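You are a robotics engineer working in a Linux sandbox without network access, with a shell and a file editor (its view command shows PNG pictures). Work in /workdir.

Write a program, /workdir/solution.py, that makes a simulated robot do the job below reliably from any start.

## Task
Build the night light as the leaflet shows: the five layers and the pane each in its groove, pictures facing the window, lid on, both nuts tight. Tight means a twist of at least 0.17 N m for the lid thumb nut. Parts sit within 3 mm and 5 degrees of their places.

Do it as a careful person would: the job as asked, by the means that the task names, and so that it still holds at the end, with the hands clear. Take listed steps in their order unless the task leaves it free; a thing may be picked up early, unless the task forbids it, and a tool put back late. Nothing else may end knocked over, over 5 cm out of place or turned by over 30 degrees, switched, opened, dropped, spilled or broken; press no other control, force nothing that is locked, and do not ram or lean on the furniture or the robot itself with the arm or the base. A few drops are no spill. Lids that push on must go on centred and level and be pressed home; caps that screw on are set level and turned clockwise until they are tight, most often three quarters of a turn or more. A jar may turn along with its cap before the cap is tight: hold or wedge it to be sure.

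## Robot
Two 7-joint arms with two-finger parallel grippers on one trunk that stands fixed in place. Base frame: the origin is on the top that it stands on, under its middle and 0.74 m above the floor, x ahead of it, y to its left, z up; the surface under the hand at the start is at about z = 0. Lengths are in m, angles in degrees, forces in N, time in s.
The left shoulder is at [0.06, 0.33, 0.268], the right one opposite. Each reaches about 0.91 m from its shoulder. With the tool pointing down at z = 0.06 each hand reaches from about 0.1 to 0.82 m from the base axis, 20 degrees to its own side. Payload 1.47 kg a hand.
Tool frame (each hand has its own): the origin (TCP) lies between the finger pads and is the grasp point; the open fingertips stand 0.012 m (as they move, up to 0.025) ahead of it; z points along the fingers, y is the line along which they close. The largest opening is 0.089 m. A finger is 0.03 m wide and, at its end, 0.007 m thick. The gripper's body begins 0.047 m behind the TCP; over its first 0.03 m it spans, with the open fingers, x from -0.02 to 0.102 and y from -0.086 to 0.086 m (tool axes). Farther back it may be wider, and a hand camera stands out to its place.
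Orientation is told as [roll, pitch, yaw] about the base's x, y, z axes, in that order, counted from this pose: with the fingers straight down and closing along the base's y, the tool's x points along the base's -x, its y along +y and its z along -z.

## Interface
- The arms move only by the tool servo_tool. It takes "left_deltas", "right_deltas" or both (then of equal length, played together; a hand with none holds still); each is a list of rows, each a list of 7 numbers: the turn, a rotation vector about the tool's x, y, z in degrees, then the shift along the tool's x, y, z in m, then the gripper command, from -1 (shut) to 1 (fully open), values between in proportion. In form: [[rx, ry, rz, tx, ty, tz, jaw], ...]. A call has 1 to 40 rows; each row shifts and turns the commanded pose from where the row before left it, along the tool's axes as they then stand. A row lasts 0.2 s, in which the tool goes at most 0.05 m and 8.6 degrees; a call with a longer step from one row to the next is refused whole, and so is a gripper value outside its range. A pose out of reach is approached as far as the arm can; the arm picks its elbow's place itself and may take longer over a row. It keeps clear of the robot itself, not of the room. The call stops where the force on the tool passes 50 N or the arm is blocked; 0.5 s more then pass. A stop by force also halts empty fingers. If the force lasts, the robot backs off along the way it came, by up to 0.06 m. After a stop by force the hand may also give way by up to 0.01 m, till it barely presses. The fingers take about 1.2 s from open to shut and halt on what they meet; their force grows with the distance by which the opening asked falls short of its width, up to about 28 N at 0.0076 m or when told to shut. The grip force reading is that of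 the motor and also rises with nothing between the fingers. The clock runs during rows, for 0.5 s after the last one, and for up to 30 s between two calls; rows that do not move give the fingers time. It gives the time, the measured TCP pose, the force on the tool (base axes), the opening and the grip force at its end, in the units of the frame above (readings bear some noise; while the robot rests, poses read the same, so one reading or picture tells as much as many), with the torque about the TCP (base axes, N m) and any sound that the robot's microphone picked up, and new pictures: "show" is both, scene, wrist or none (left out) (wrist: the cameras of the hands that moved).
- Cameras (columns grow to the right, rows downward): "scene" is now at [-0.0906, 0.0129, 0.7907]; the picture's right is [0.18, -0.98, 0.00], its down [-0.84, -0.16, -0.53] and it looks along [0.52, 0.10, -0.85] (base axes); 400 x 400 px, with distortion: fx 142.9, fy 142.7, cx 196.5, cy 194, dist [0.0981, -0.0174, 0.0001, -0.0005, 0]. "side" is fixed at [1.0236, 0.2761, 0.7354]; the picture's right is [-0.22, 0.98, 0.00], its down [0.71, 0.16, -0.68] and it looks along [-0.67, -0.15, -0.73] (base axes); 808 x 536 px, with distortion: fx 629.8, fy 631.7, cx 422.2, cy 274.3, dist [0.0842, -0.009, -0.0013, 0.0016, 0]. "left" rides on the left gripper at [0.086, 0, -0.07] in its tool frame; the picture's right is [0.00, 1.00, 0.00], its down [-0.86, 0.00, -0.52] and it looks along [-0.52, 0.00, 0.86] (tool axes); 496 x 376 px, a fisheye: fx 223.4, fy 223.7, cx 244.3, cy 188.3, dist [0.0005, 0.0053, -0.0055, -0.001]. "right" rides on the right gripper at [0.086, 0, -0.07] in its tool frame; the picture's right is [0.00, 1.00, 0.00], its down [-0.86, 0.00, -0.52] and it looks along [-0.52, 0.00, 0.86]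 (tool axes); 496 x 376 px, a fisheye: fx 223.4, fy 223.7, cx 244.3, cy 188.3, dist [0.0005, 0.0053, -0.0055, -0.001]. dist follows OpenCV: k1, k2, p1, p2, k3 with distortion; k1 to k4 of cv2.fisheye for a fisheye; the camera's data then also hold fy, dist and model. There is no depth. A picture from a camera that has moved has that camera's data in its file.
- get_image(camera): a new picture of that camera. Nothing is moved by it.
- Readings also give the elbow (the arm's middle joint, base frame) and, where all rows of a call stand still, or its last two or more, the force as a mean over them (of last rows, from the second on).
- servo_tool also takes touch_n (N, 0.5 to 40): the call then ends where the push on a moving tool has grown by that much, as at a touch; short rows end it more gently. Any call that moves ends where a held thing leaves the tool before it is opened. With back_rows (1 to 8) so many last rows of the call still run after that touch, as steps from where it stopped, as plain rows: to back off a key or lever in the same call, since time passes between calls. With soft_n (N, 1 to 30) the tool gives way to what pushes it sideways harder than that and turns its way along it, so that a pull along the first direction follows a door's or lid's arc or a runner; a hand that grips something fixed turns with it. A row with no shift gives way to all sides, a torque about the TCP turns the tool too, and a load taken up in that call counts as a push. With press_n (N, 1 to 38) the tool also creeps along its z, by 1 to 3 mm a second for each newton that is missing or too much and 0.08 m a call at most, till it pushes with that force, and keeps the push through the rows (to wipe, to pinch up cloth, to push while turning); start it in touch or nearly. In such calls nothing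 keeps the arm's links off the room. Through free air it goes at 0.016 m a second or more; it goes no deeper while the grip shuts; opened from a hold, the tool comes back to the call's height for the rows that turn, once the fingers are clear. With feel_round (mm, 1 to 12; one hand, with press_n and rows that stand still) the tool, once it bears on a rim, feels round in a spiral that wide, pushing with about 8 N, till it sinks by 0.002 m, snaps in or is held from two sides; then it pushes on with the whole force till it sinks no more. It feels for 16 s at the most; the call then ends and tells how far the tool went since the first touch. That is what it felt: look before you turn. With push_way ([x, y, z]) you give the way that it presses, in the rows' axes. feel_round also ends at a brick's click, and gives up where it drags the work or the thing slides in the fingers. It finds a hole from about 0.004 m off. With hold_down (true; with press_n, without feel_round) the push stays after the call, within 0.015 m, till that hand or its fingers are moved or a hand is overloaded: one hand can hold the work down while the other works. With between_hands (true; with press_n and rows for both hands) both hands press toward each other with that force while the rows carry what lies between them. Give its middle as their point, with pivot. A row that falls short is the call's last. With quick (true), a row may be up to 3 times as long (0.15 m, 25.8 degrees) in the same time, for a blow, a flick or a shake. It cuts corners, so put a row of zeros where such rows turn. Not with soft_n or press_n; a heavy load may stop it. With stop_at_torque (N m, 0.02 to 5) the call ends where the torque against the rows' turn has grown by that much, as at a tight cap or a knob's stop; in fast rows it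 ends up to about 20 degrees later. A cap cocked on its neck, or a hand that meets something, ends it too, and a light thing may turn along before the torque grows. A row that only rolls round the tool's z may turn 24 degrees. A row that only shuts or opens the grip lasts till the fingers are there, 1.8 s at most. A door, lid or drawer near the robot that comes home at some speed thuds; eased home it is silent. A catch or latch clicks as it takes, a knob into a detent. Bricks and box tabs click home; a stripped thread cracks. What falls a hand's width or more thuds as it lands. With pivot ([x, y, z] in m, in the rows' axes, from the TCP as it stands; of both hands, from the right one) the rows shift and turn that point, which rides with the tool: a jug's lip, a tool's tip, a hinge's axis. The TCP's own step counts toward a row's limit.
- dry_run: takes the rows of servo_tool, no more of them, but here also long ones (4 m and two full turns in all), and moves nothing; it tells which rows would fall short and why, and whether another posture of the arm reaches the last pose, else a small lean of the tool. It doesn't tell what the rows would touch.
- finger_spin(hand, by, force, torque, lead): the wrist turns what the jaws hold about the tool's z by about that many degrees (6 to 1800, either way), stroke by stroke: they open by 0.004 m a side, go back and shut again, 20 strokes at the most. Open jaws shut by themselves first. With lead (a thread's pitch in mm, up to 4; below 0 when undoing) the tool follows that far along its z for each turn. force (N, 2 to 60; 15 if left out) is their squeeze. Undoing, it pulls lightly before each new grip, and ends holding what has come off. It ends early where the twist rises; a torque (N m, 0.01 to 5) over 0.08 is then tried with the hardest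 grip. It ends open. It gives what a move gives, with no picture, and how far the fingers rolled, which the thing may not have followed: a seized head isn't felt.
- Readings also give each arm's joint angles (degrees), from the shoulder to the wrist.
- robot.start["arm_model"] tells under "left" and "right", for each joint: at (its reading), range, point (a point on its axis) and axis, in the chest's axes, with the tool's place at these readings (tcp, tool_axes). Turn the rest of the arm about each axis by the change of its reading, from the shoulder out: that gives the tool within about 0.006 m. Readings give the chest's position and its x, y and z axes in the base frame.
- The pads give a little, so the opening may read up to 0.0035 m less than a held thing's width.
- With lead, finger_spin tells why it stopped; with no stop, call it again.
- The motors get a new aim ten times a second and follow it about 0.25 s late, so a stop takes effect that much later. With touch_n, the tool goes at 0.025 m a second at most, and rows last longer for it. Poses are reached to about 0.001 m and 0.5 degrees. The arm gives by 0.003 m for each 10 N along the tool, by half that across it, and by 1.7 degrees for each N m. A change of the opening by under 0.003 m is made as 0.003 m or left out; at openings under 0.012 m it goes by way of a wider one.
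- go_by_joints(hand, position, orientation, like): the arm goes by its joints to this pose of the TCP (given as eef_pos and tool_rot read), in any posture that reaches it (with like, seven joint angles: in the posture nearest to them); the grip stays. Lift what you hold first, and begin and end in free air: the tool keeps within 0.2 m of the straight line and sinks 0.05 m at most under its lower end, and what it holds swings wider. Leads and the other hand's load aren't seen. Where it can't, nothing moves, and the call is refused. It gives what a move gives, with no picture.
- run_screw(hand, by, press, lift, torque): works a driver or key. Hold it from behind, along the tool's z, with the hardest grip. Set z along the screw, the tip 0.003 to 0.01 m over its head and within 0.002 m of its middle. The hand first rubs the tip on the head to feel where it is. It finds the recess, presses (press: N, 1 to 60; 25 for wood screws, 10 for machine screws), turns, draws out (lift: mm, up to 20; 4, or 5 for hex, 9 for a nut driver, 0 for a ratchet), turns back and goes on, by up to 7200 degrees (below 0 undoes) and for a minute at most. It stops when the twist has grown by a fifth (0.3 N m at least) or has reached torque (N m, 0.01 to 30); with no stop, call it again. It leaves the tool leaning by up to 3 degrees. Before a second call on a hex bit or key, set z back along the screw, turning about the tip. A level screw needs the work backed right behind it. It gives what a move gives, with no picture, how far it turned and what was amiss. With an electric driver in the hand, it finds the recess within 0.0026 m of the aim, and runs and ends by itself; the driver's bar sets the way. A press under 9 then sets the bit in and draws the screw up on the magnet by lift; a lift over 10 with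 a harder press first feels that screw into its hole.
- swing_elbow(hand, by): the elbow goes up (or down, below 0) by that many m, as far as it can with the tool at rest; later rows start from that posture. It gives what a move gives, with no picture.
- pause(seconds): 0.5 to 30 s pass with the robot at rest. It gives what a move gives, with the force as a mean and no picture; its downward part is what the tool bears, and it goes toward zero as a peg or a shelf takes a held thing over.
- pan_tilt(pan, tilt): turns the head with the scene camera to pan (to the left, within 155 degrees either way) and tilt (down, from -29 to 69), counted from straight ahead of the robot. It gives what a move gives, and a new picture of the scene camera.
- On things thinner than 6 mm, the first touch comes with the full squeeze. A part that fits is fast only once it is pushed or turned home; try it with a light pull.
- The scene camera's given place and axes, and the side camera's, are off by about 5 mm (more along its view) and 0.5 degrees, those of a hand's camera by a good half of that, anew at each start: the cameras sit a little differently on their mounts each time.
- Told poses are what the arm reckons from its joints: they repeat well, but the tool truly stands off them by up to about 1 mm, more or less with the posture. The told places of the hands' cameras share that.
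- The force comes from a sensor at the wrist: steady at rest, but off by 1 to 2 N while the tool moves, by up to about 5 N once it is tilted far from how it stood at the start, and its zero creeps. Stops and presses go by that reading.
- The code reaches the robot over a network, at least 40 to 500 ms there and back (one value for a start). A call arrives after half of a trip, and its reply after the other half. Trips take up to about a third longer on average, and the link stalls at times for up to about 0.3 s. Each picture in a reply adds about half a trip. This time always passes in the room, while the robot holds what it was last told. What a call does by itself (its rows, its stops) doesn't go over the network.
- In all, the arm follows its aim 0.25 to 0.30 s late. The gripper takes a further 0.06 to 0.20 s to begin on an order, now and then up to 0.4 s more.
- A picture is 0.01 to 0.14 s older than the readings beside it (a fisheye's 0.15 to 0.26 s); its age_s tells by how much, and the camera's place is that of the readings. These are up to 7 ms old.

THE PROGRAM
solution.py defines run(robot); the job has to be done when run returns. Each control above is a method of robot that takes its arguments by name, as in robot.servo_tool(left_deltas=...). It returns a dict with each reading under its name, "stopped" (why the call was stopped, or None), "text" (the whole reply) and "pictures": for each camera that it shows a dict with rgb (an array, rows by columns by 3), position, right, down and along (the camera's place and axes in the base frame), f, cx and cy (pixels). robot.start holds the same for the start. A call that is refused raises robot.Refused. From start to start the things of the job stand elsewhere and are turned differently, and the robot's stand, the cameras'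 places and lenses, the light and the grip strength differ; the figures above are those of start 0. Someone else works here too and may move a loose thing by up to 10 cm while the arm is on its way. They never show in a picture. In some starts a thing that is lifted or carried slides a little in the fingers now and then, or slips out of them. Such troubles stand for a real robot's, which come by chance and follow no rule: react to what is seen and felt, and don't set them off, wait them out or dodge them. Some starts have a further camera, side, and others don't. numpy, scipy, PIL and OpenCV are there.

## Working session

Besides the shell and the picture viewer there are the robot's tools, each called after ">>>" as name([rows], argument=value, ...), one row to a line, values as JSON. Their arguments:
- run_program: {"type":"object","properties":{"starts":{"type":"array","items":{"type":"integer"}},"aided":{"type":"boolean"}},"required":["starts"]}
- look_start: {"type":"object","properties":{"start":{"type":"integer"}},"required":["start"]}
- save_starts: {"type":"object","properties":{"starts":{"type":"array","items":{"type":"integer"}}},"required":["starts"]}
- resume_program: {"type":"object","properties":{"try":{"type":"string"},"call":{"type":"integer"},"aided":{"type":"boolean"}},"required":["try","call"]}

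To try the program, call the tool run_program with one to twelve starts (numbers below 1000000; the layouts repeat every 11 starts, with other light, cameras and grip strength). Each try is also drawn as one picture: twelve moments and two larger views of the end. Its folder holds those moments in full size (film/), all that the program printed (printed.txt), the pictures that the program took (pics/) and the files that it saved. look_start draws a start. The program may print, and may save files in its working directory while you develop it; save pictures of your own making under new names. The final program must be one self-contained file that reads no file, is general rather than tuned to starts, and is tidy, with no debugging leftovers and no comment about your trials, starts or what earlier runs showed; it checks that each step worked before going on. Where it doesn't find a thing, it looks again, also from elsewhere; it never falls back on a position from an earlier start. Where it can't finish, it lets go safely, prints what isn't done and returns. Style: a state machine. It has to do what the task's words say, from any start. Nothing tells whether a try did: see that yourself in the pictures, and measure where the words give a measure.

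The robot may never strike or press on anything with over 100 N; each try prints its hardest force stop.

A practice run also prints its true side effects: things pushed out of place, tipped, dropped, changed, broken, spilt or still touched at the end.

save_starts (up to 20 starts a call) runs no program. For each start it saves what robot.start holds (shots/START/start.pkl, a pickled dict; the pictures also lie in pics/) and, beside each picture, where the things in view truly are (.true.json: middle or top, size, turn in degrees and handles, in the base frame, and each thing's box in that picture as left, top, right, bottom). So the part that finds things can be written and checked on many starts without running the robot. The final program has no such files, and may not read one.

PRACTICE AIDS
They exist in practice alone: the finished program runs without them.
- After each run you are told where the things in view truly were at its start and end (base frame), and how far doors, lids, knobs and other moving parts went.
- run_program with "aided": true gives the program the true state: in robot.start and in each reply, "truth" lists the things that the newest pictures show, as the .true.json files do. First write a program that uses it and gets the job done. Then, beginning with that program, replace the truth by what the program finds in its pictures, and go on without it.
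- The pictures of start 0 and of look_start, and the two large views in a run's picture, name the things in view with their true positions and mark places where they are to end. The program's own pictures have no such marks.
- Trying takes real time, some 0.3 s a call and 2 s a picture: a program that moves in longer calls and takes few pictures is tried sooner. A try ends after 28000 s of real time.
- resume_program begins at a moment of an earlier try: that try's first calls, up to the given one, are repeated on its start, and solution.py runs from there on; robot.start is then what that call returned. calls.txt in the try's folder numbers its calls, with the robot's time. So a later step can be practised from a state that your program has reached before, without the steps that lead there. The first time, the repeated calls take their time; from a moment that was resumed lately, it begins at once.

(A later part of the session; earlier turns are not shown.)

>>> run_program(starts=[200,201,202,203,204,205,206,207,208,209,210,211])

```text
start 200: the program ran to its end; ended at 840 s after 399 calls; force stops 0; side effects: none; picture: runs/089_start200/film.png
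truly, at the start (base frame, m): night light case middle [0.456, 0.124, 0.066], turned 165.0 degrees; sky layer middle [0.67, 0.134, 0.054], turned -180.0 degrees; mountain layer middle [0.67, 0.02, 0.054], turned -180.0 degrees; forest layer middle [0.67, 0.21, 0.054], turned -180.0 degrees; cottage layer middle [0.67, 0.058, 0.054], turned -180.0 degrees; meadow layer middle [0.67, 0.172, 0.054], turned -180.0 degrees; night light pane middle [0.67, 0.096, 0.054], turned -180.0 degrees; lamp lid middle [0.166, 0.101, 0.03], turned 169.0 degrees; lid thumb nut middle [0.226, 0.201, 0.013], turned 79.0 degrees; lid thumb nut middle [0.148, 0.217, 0.013], turned 79.0 degrees; night light leaflet middle [0.355, -0.159, 0.133], turned 167.0 degrees
truly, at the end (base frame, m): night light case middle [0.457, 0.123, 0.066], turned 164.0 degrees; sky layer middle [0.446, 0.087, 0.062], turned 164.0 degrees; mountain layer middle [0.451, 0.102, 0.062], turned 164.0 degrees; forest layer middle [0.455, 0.116, 0.062], turned 164.0 degrees; cottage layer middle [0.459, 0.13, 0.062], turned 164.0 degrees; meadow layer middle [0.464, 0.144, 0.062], turned 164.0 degrees; night light pane middle [0.468, 0.159, 0.062], turned 164.0 degrees; lamp lid middle [0.457, 0.123, 0.126], turned -16.0 degrees; lid thumb nut middle [0.535, 0.1, 0.127], turned -133.0 degrees; lid thumb nut middle [0.379, 0.146, 0.127], turned 47.0 degrees; night light leaflet middle [0.355, -0.159, 0.133], turned 167.0 degrees

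start 201: the program ran to its end; ended at 744 s after 385 calls; force stops 0; side effects: none; picture: runs/089_start201/film.png
truly, at the start (base frame, m): night light case middle [0.462, 0.128, 0.066], turned -162.0 degrees; sky layer middle [0.67, 0.138, 0.054], turned -179.0 degrees; mountain layer middle [0.672, 0.024, 0.054], turned -179.0 degrees; forest layer middle [0.668, 0.214, 0.054], turned -179.0 degrees; cottage layer middle [0.671, 0.062, 0.054], turned -179.0 degrees; meadow layer middle [0.669, 0.176, 0.054], turned -179.0 degrees; night light pane middle [0.671, 0.1, 0.054], turned -179.0 degrees; lamp lid middle [0.24, 0.124, 0.03], turned -174.0 degrees; lid thumb nut middle [0.268, 0.238, 0.013], turned 96.0 degrees; lid thumb nut middle [0.189, 0.229, 0.013], turned 96.0 degrees; night light leaflet middle [0.422, -0.154, 0.133], turned -175.0 degrees; lamp lid board middle [0.235, 0.169, 0.008], turned -174.0 degrees; layer rack middle [0.67, 0.119, 0.008], turned -179.0 degrees
truly, at the end (base frame, m): night light case middle [0.461, 0.129, 0.066], turned -162.0 degrees; sky layer middle [0.473, 0.094, 0.062], turned -162.0 degrees; mountain layer middle [0.467, 0.108, 0.062], turned -162.0 degrees; forest layer middle [0.464, 0.122, 0.062], turned -162.0 degrees; cottage layer middle [0.46, 0.136, 0.062], turned -162.0 degrees; meadow layer middle [0.454, 0.15, 0.062], turned -162.0 degrees; night light pane middle [0.45, 0.165, 0.062], turned -162.0 degrees; lamp lid middle [0.461, 0.13, 0.126], turned 18.0 degrees; lid thumb nut middle [0.539, 0.154, 0.127], turned -81.0 degrees; lid thumb nut middle [0.384, 0.105, 0.127], turned 100.0 degrees; night light leaflet middle [0.422, -0.154, 0.133], turned -175.0 degrees

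start 202: the program ran to its end; ended at 701 s after 384 calls; force stops 0; side effects: none; picture: runs/089_start202/film.png
truly, at the start (base frame, m): night light case middle [0.453, 0.132, 0.066], turned 150.0 degrees; sky layer middle [0.67, 0.134, 0.054], turned -180.0 degrees; mountain layer middle [0.67, 0.02, 0.054], turned -180.0 degrees; forest layer middle [0.67, 0.21, 0.054], turned -180.0 degrees; cottage layer middle [0.67, 0.058, 0.054], turned -180.0 degrees; meadow layer middle [0.67, 0.172, 0.054], turned -180.0 degrees; night light pane middle [0.67, 0.096, 0.054], turned -180.0 degrees; lamp lid middle [0.206, 0.102, 0.03], turned -171.0 degrees; lid thumb nut middle [0.228, 0.217, 0.013], turned 99.0 degrees; lid thumb nut middle [0.149, 0.204, 0.013], turned 99.0 degrees; night light leaflet middle [0.423, -0.164, 0.133], turned -179.0 degrees; lamp lid board middle [0.199, 0.147, 0.008], turned -171.0 degrees
truly, at the end (base frame, m): night light case middle [0.453, 0.131, 0.066], turned 150.0 degrees; sky layer middle [0.433, 0.098, 0.062], turned 150.0 degrees; mountain layer middle [0.441, 0.111, 0.062], turned 150.0 degrees; forest layer middle [0.45, 0.125, 0.062], turned 150.0 degrees; cottage layer middle [0.457, 0.137, 0.062], turned 150.0 degrees; meadow layer middle [0.464, 0.15, 0.062], turned 150.0 degrees; night light pane middle [0.472, 0.163, 0.062], turned 150.0 degrees; lamp lid middle [0.453, 0.131, 0.126], turned -30.0 degrees; lid thumb nut middle [0.523, 0.09, 0.127], turned -124.0 degrees; lid thumb nut middle [0.383, 0.172, 0.127], turned 56.0 degrees; night light leaflet middle [0.423, -0.164, 0.133], turned -179.0 degrees

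start 203: the program ran to its end; ended at 781 s after 396 calls; force stops 0; side effects: none; picture: runs/089_start203/film.png
truly, at the start (base frame, m): night light case middle [0.449, 0.146, 0.066], turned -167.0 degrees; sky layer middle [0.67, 0.134, 0.054], turned -180.0 degrees; mountain layer middle [0.67, 0.02, 0.054], turned -180.0 degrees; forest layer middle [0.67, 0.21, 0.054], turned -180.0 degrees; cottage layer middle [0.67, 0.058, 0.054], turned -180.0 degrees; meadow layer middle [0.67, 0.172, 0.054], turned -180.0 degrees; night light pane middle [0.67, 0.096, 0.054], turned -180.0 degrees; lamp lid middle [0.18, 0.068, 0.03], turned 171.0 degrees; lid thumb nut middle [0.236, 0.17, 0.013], turned 81.0 degrees; lid thumb nut middle [0.157, 0.182, 0.013], turned 81.0 degrees; night light leaflet middle [0.495, -0.162, 0.133], turned 171.0 degrees; lamp lid board middle [0.187, 0.112, 0.008], turned 171.0 degrees; layer rack middle [0.67, 0.115, 0.008], turned -180.0 degrees
truly, at the end (base frame, m): night light case middle [0.45, 0.145, 0.066], turned -169.0 degrees; sky layer middle [0.457, 0.108, 0.062], turned -169.0 degrees; mountain layer middle [0.455, 0.123, 0.062], turned -169.0 degrees; forest layer middle [0.452, 0.137, 0.062], turned -169.0 degrees; cottage layer middle [0.449, 0.153, 0.062], turned -169.0 degrees; meadow layer middle [0.446, 0.167, 0.062], turned -169.0 degrees; night light pane middle [0.442, 0.182, 0.062], turned -169.0 degrees; lamp lid middle [0.45, 0.144, 0.126], turned 11.0 degrees; lid thumb nut middle [0.529, 0.16, 0.127], turned -104.0 degrees; lid thumb nut middle [0.37, 0.13, 0.127], turned 75.0 degrees; night light leaflet middle [0.495, -0.162, 0.133], turned 171.0 degrees

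start 204: the program ran to its end; ended at 782 s after 402 calls; force stops 0; side effects: none; picture: runs/089_start204/film.png
truly, at the start (base frame, m): night light case middle [0.457, 0.167, 0.066], turned 176.0 degrees; sky layer middle [0.67, 0.134, 0.054], turned -180.0 degrees; mountain layer middle [0.67, 0.02, 0.054], turned -180.0 degrees; forest layer middle [0.67, 0.21, 0.054], turned -180.0 degrees; cottage layer middle [0.67, 0.058, 0.054], turned -180.0 degrees; meadow layer middle [0.67, 0.172, 0.054], turned -180.0 degrees; night light pane middle [0.67, 0.096, 0.054], turned -180.0 degrees; lamp lid middle [0.229, 0.093, 0.03], turned -165.0 degrees; lid thumb nut middle [0.24, 0.209, 0.013], turned 105.0 degrees; lid thumb nut middle [0.162, 0.189, 0.013], turned 105.0 degrees; night light leaflet middle [0.401, -0.152, 0.133], turned 177.0 degrees; lamp lid board middle [0.218, 0.136, 0.008], turned -165.0 degrees; layer rack middle [0.67, 0.115, 0.008], turned -180.0 degrees
truly, at the end (base frame, m): night light case middle [0.457, 0.167, 0.066], turned 174.0 degrees; sky layer middle [0.454, 0.13, 0.062], turned 174.0 degrees; mountain layer middle [0.454, 0.145, 0.062], turned 174.0 degrees; forest layer middle [0.455, 0.16, 0.062], turned 174.0 degrees; cottage layer middle [0.459, 0.174, 0.062], turned 174.0 degrees; meadow layer middle [0.46, 0.189, 0.062], turned 174.0 degrees; night light pane middle [0.461, 0.205, 0.062], turned 174.0 degrees; lamp lid middle [0.457, 0.167, 0.126], turned -6.0 degrees; lid thumb nut middle [0.537, 0.159, 0.127], turned -86.0 degrees; lid thumb nut middle [0.376, 0.176, 0.127], turned 94.0 degrees; night light leaflet middle [0.401, -0.152, 0.133], turned 177.0 degrees
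lid, PICK: it slipped out of the fingers

start 205: the program ran to its end; ended at 755 s after 400 calls; force stops 0; side effects: none; picture: runs/089_start205/film.png
truly, at the start (base frame, m): night light case middle [0.435, 0.118, 0.066], turned 178.0 degrees; sky layer middle [0.67, 0.134, 0.054], turned -180.0 degrees; mountain layer middle [0.67, 0.02, 0.054], turned -180.0 degrees; forest layer middle [0.67, 0.21, 0.054], turned -180.0 degrees; cottage layer middle [0.67, 0.058, 0.054], turned -180.0 degrees; meadow layer middle [0.67, 0.172, 0.054], turned -180.0 degrees; night light pane middle [0.67, 0.096, 0.054], turned -180.0 degrees; lamp lid middle [0.182, 0.103, 0.03], turned 166.0 degrees; lid thumb nut middle [0.247, 0.201, 0.013], turned 76.0 degrees; lid thumb nut middle [0.169, 0.22, 0.013], turned 76.0 degrees; night light leaflet middle [0.407, -0.156, 0.133], turned -179.0 degrees; lamp lid board middle [0.193, 0.147, 0.008], turned 166.0 degrees
truly, at the end (base frame, m): night light case middle [0.435, 0.117, 0.066], turned 177.0 degrees; sky layer middle [0.434, 0.08, 0.062], turned 177.0 degrees; mountain layer middle [0.435, 0.095, 0.062], turned 178.0 degrees; forest layer middle [0.436, 0.109, 0.062], turned 177.0 degrees; cottage layer middle [0.435, 0.124, 0.062], turned 178.0 degrees; meadow layer middle [0.437, 0.139, 0.062], turned 177.0 degrees; night light pane middle [0.436, 0.155, 0.062], turned 177.0 degrees; lamp lid middle [0.435, 0.117, 0.126], turned -3.0 degrees; lid thumb nut middle [0.516, 0.113, 0.127], turned -119.0 degrees; lid thumb nut middle [0.354, 0.121, 0.127], turned 59.0 degrees; night light leaflet middle [0.407, -0.156, 0.133], turned -179.0 degrees
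meadow layer, PICK: it slipped out of the fingers

start 206: the program ran to its end; ended at 722 s after 381 calls; force stops 0; side effects: none; picture: runs/089_start206/film.png
truly, at the start (base frame, m): night light case middle [0.446, 0.155, 0.066], turned -167.0 degrees; sky layer middle [0.652, 0.13, 0.054], turned -176.0 degrees; mountain layer middle [0.661, 0.017, 0.054], turned -176.0 degrees; forest layer middle [0.646, 0.206, 0.054], turned -176.0 degrees; cottage layer middle [0.658, 0.055, 0.054], turned -176.0 degrees; meadow layer middle [0.649, 0.168, 0.054], turned -176.0 degrees; night light pane middle [0.655, 0.093, 0.054], turned -176.0 degrees; lamp lid middle [0.192, 0.085, 0.03], turned 168.0 degrees; lid thumb nut middle [0.255, 0.184, 0.013], turned 78.0 degrees; lid thumb nut middle [0.177, 0.201, 0.013], turned 78.0 degrees; night light leaflet middle [0.381, -0.151, 0.133], turned -179.0 degrees; lamp lid board middle [0.202, 0.129, 0.008], turned 168.0 degrees
truly, at the end (base frame, m): night light case middle [0.449, 0.154, 0.066], turned -169.0 degrees; sky layer middle [0.456, 0.117, 0.062], turned -169.0 degrees; mountain layer middle [0.452, 0.131, 0.062], turned -169.0 degrees; forest layer middle [0.451, 0.146, 0.062], turned -169.0 degrees; cottage layer middle [0.447, 0.162, 0.062], turned -169.0 degrees; meadow layer middle [0.444, 0.176, 0.062], turned -169.0 degrees; night light pane middle [0.441, 0.19, 0.062], turned -169.0 degrees; lamp lid middle [0.449, 0.153, 0.126], turned 11.0 degrees; lid thumb nut middle [0.528, 0.169, 0.127], turned -106.0 degrees; lid thumb nut middle [0.369, 0.138, 0.127], turned 73.0 degrees; night light leaflet middle [0.381, -0.151, 0.133], turned -179.0 degrees

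start 207: the program ran to its end; ended at 768 s after 390 calls; force stops 0; side effects: none; picture: runs/089_start207/film.png
truly, at the start (base frame, m): night light case middle [0.451, 0.111, 0.066], turned 155.0 degrees; sky layer middle [0.67, 0.134, 0.054], turned 180.0 degrees; mountain layer middle [0.67, 0.02, 0.054], turned -180.0 degrees; forest layer middle [0.67, 0.21, 0.054], turned 180.0 degrees; cottage layer middle [0.67, 0.058, 0.054], turned 180.0 degrees; meadow layer middle [0.67, 0.172, 0.054], turned 180.0 degrees; night light pane middle [0.67, 0.096, 0.054], turned 180.0 degrees; lamp lid middle [0.183, 0.108, 0.03], turned 173.0 degrees; lid thumb nut middle [0.237, 0.212, 0.013], turned 83.0 degrees; lid thumb nut middle [0.158, 0.222, 0.013], turned 83.0 degrees; night light leaflet middle [0.307, -0.126, 0.133], turned 178.0 degrees; lamp lid board middle [0.189, 0.152, 0.008], turned 173.0 degrees
truly, at the end (base frame, m): night light case middle [0.451, 0.111, 0.066], turned 154.0 degrees; sky layer middle [0.436, 0.077, 0.062], turned 154.0 degrees; mountain layer middle [0.443, 0.091, 0.062], turned 154.0 degrees; forest layer middle [0.447, 0.104, 0.062], turned 154.0 degrees; cottage layer middle [0.455, 0.118, 0.062], turned 154.0 degrees; meadow layer middle [0.462, 0.131, 0.062], turned 154.0 degrees; night light pane middle [0.468, 0.144, 0.062], turned 154.0 degrees; lamp lid middle [0.452, 0.112, 0.126], turned -26.0 degrees; lid thumb nut middle [0.524, 0.076, 0.127], turned -142.0 degrees; lid thumb nut middle [0.379, 0.146, 0.127], turned 35.0 degrees; night light leaflet middle [0.307, -0.126, 0.133], turned 178.0 degrees

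start 208: the program ran to its end; ended at 819 s after 391 calls; force stops 0; side effects: none; picture: runs/089_start208/film.png
truly, at the start (base frame, m): night light case middle [0.432, 0.175, 0.066], turned -179.0 degrees; sky layer middle [0.67, 0.134, 0.054], turned -180.0 degrees; mountain layer middle [0.67, 0.02, 0.054], turned -180.0 degrees; forest layer middle [0.67, 0.21, 0.054], turned -180.0 degrees; cottage layer middle [0.67, 0.058, 0.054], turned -180.0 degrees; meadow layer middle [0.67, 0.172, 0.054], turned -180.0 degrees; night light pane middle [0.67, 0.096, 0.054], turned -180.0 degrees; lamp lid middle [0.185, 0.081, 0.03], turned 168.0 degrees; lid thumb nut middle [0.247, 0.18, 0.013], turned 78.0 degrees; lid thumb nut middle [0.169, 0.197, 0.013], turned 78.0 degrees; night light leaflet middle [0.495, -0.138, 0.133], turned 173.0 degrees; lamp lid board middle [0.195, 0.125, 0.008], turned 168.0 degrees; layer rack middle [0.67, 0.115, 0.008], turned -180.0 degrees
truly, at the end (base frame, m): night light case middle [0.432, 0.172, 0.066], turned 180.0 degrees; sky layer middle [0.433, 0.135, 0.062], turned 180.0 degrees; mountain layer middle [0.432, 0.15, 0.062], turned 180.0 degrees; forest layer middle [0.432, 0.164, 0.062], turned 180.0 degrees; cottage layer middle [0.433, 0.179, 0.062], turned 180.0 degrees; meadow layer middle [0.432, 0.195, 0.062], turned 180.0 degrees; night light pane middle [0.432, 0.209, 0.062], turned 180.0 degrees; lamp lid middle [0.433, 0.172, 0.126], turned 0.0 degrees; lid thumb nut middle [0.513, 0.172, 0.127], turned -117.0 degrees; lid thumb nut middle [0.351, 0.172, 0.127], turned 62.0 degrees; night light leaflet middle [0.495, -0.138, 0.133], turned 173.0 degrees
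first nut, PICK: it isn't where it was

start 209: the program ran to its end; ended at 724 s after 390 calls; force stops 0; side effects: none; picture: runs/089_start209/film.png
truly, at the start (base frame, m): night light case middle [0.457, 0.146, 0.066], turned 177.0 degrees; sky layer middle [0.67, 0.134, 0.054], turned 180.0 degrees; mountain layer middle [0.67, 0.02, 0.054], turned -180.0 degrees; forest layer middle [0.67, 0.21, 0.054], turned 180.0 degrees; cottage layer middle [0.67, 0.058, 0.054], turned 180.0 degrees; meadow layer middle [0.67, 0.172, 0.054], turned 180.0 degrees; night light pane middle [0.67, 0.096, 0.054], turned 180.0 degrees; lamp lid middle [0.184, 0.079, 0.03], turned 167.0 degrees; lid thumb nut middle [0.247, 0.178, 0.013], turned 77.0 degrees; lid thumb nut middle [0.168, 0.195, 0.013], turned 77.0 degrees; night light leaflet middle [0.458, -0.155, 0.133], turned 172.0 degrees; lamp lid board middle [0.193, 0.123, 0.008], turned 167.0 degrees; layer rack middle [0.67, 0.115, 0.008], turned 180.0 degrees
truly, at the end (base frame, m): night light case middle [0.458, 0.145, 0.066], turned 176.0 degrees; sky layer middle [0.456, 0.108, 0.062], turned 176.0 degrees; mountain layer middle [0.457, 0.123, 0.062], turned 176.0 degrees; forest layer middle [0.458, 0.138, 0.062], turned 176.0 degrees; cottage layer middle [0.459, 0.153, 0.062], turned 176.0 degrees; meadow layer middle [0.46, 0.168, 0.062], turned 176.0 degrees; night light pane middle [0.461, 0.183, 0.062], turned 176.0 degrees; lamp lid middle [0.458, 0.145, 0.126], turned -4.0 degrees; lid thumb nut middle [0.539, 0.139, 0.127], turned -124.0 degrees; lid thumb nut middle [0.377, 0.151, 0.127], turned 57.0 degrees; night light leaflet middle [0.458, -0.155, 0.133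], turned 172.0 degrees

start 210: the program ran to its end; ended at 818 s after 375 calls; force stops 0; side effects: none; picture: runs/089_start210/film.png
truly, at the start (base frame, m): night light case middle [0.439, 0.173, 0.066], turned -179.0 degrees; sky layer middle [0.665, 0.138, 0.054], turned -179.0 degrees; mountain layer middle [0.667, 0.024, 0.054], turned -179.0 degrees; forest layer middle [0.664, 0.214, 0.054], turned -179.0 degrees; cottage layer middle [0.666, 0.062, 0.054], turned -179.0 degrees; meadow layer middle [0.664, 0.176, 0.054], turned -179.0 degrees; night light pane middle [0.666, 0.1, 0.054], turned -179.0 degrees; lamp lid middle [0.222, 0.099, 0.03], turned -179.0 degrees; lid thumb nut middle [0.261, 0.209, 0.013], turned 91.0 degrees; lid thumb nut middle [0.181, 0.208, 0.013], turned 91.0 degrees; night light leaflet middle [0.32, -0.144, 0.133], turned 171.0 degrees; lamp lid board middle [0.221, 0.144, 0.008], turned -179.0 degrees; layer rack middle [0.665, 0.119, 0.008], turned -179.0 degrees
truly, at the end (base frame, m): night light case middle [0.44, 0.171, 0.066], turned 179.0 degrees; sky layer middle [0.438, 0.134, 0.062], turned 179.0 degrees; mountain layer middle [0.439, 0.149, 0.062], turned 179.0 degrees; forest layer middle [0.44, 0.163, 0.062], turned 179.0 degrees; cottage layer middle [0.439, 0.179, 0.062], turned 179.0 degrees; meadow layer middle [0.44, 0.194, 0.062], turned 179.0 degrees; night light pane middle [0.439, 0.209, 0.062], turned 179.0 degrees; lamp lid middle [0.439, 0.171, 0.126], turned -1.0 degrees; lid thumb nut middle [0.359, 0.173, 0.127], turned 76.0 degrees; lid thumb nut middle [0.521, 0.17, 0.127], turned -103.0 degrees; night light leaflet middle [0.32, -0.144, 0.133],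 turned 171.0 degrees

start 211: the program ran to its end; ended at 784 s after 397 calls; force stops 0; side effects: none; picture: runs/089_start211/film.png
truly, at the start (base frame, m): night light case middle [0.456, 0.124, 0.066], turned 165.0 degrees; sky layer middle [0.67, 0.134, 0.054], turned -180.0 degrees; mountain layer middle [0.67, 0.02, 0.054], turned -180.0 degrees; forest layer middle [0.67, 0.21, 0.054], turned -180.0 degrees; cottage layer middle [0.67, 0.058, 0.054], turned -180.0 degrees; meadow layer middle [0.67, 0.172, 0.054], turned -180.0 degrees; night light pane middle [0.67, 0.096, 0.054], turned -180.0 degrees; lamp lid middle [0.166, 0.101, 0.03], turned 169.0 degrees; lid thumb nut middle [0.226, 0.201, 0.013], turned 79.0 degrees; lid thumb nut middle [0.148, 0.217, 0.013], turned 79.0 degrees; night light leaflet middle [0.355, -0.159, 0.133], turned 167.0 degrees; lamp lid board middle [0.175, 0.145, 0.008], turned 169.0 degrees
truly, at the end (base frame, m): night light case middle [0.456, 0.123, 0.066], turned 164.0 degrees; sky layer middle [0.446, 0.087, 0.062], turned 164.0 degrees; mountain layer middle [0.45, 0.102, 0.062], turned 164.0 degrees; forest layer middle [0.454, 0.117, 0.062], turned 164.0 degrees; cottage layer middle [0.459, 0.13, 0.062], turned 164.0 degrees; meadow layer middle [0.463, 0.145, 0.062], turned 164.0 degrees; night light pane middle [0.466, 0.159, 0.062], turned 164.0 degrees; lamp lid middle [0.457, 0.123, 0.126], turned -16.0 degrees; lid thumb nut middle [0.378, 0.145, 0.127], turned 48.0 degrees; lid thumb nut middle [0.534, 0.101, 0.127], turned -135.0 degrees; night light leaflet middle [0.355, -0.159, 0.133], turned 167.0 degrees
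```

View /workdir/runs/089_start204/film.png

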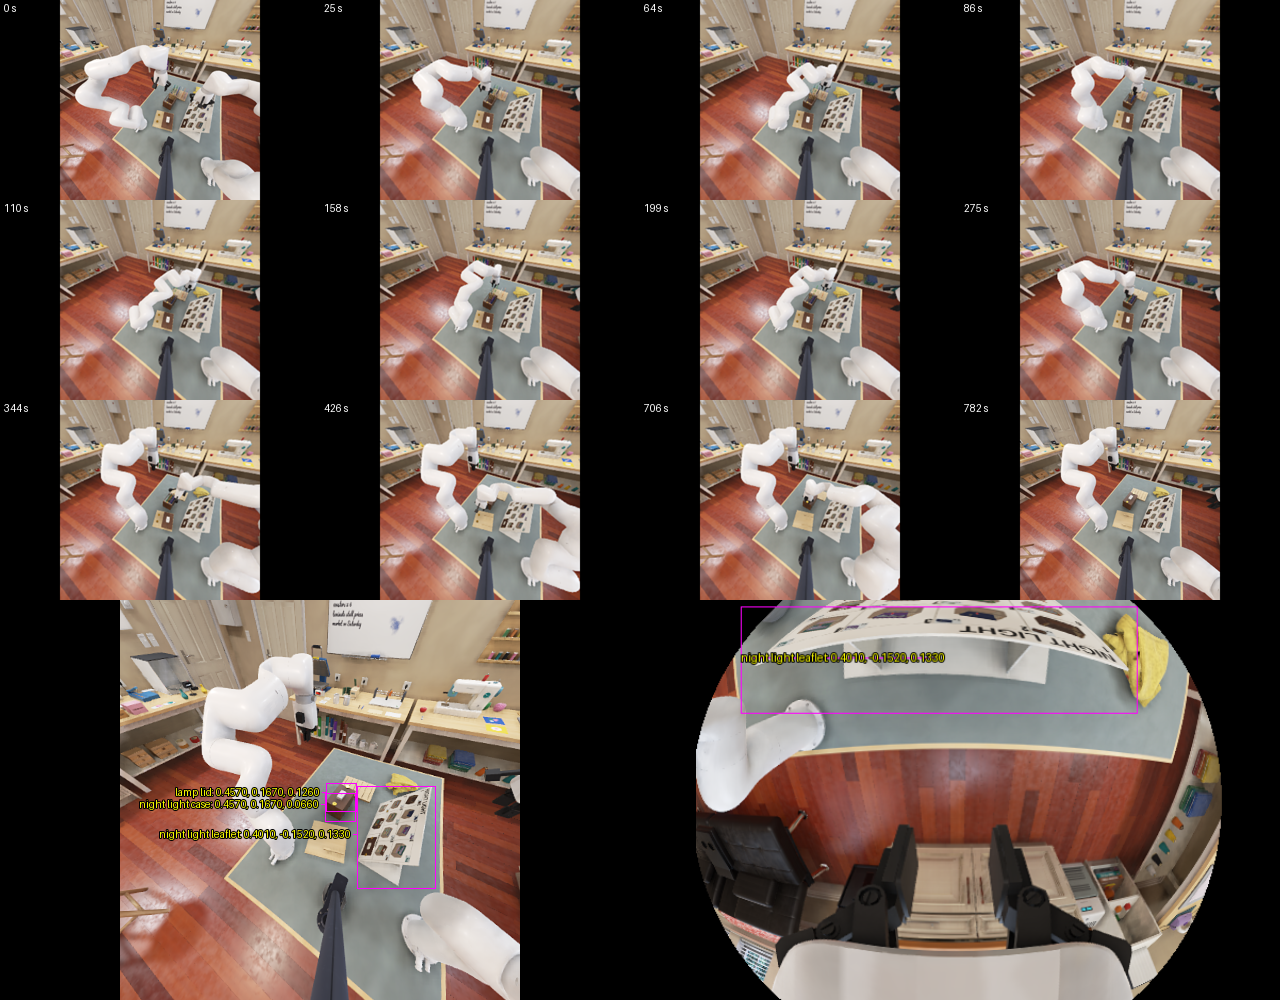

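```bash
cd /workdir && md5sum solution.py runs/089_start204/solution.py && grep -H . runs/089_start*/printed.txt
```

```text
c0afdf3445d980ddc52dd469be757d2f  solution.py
c0afdf3445d980ddc52dd469be757d2f  runs/089_start204/solution.py
runs/089_start204/printed.txt:lid, PICK: it slipped out of the fingers
runs/089_start205/printed.txt:meadow layer, PICK: it slipped out of the fingers
runs/089_start208/printed.txt:first nut, PICK: it isn't where it was
```

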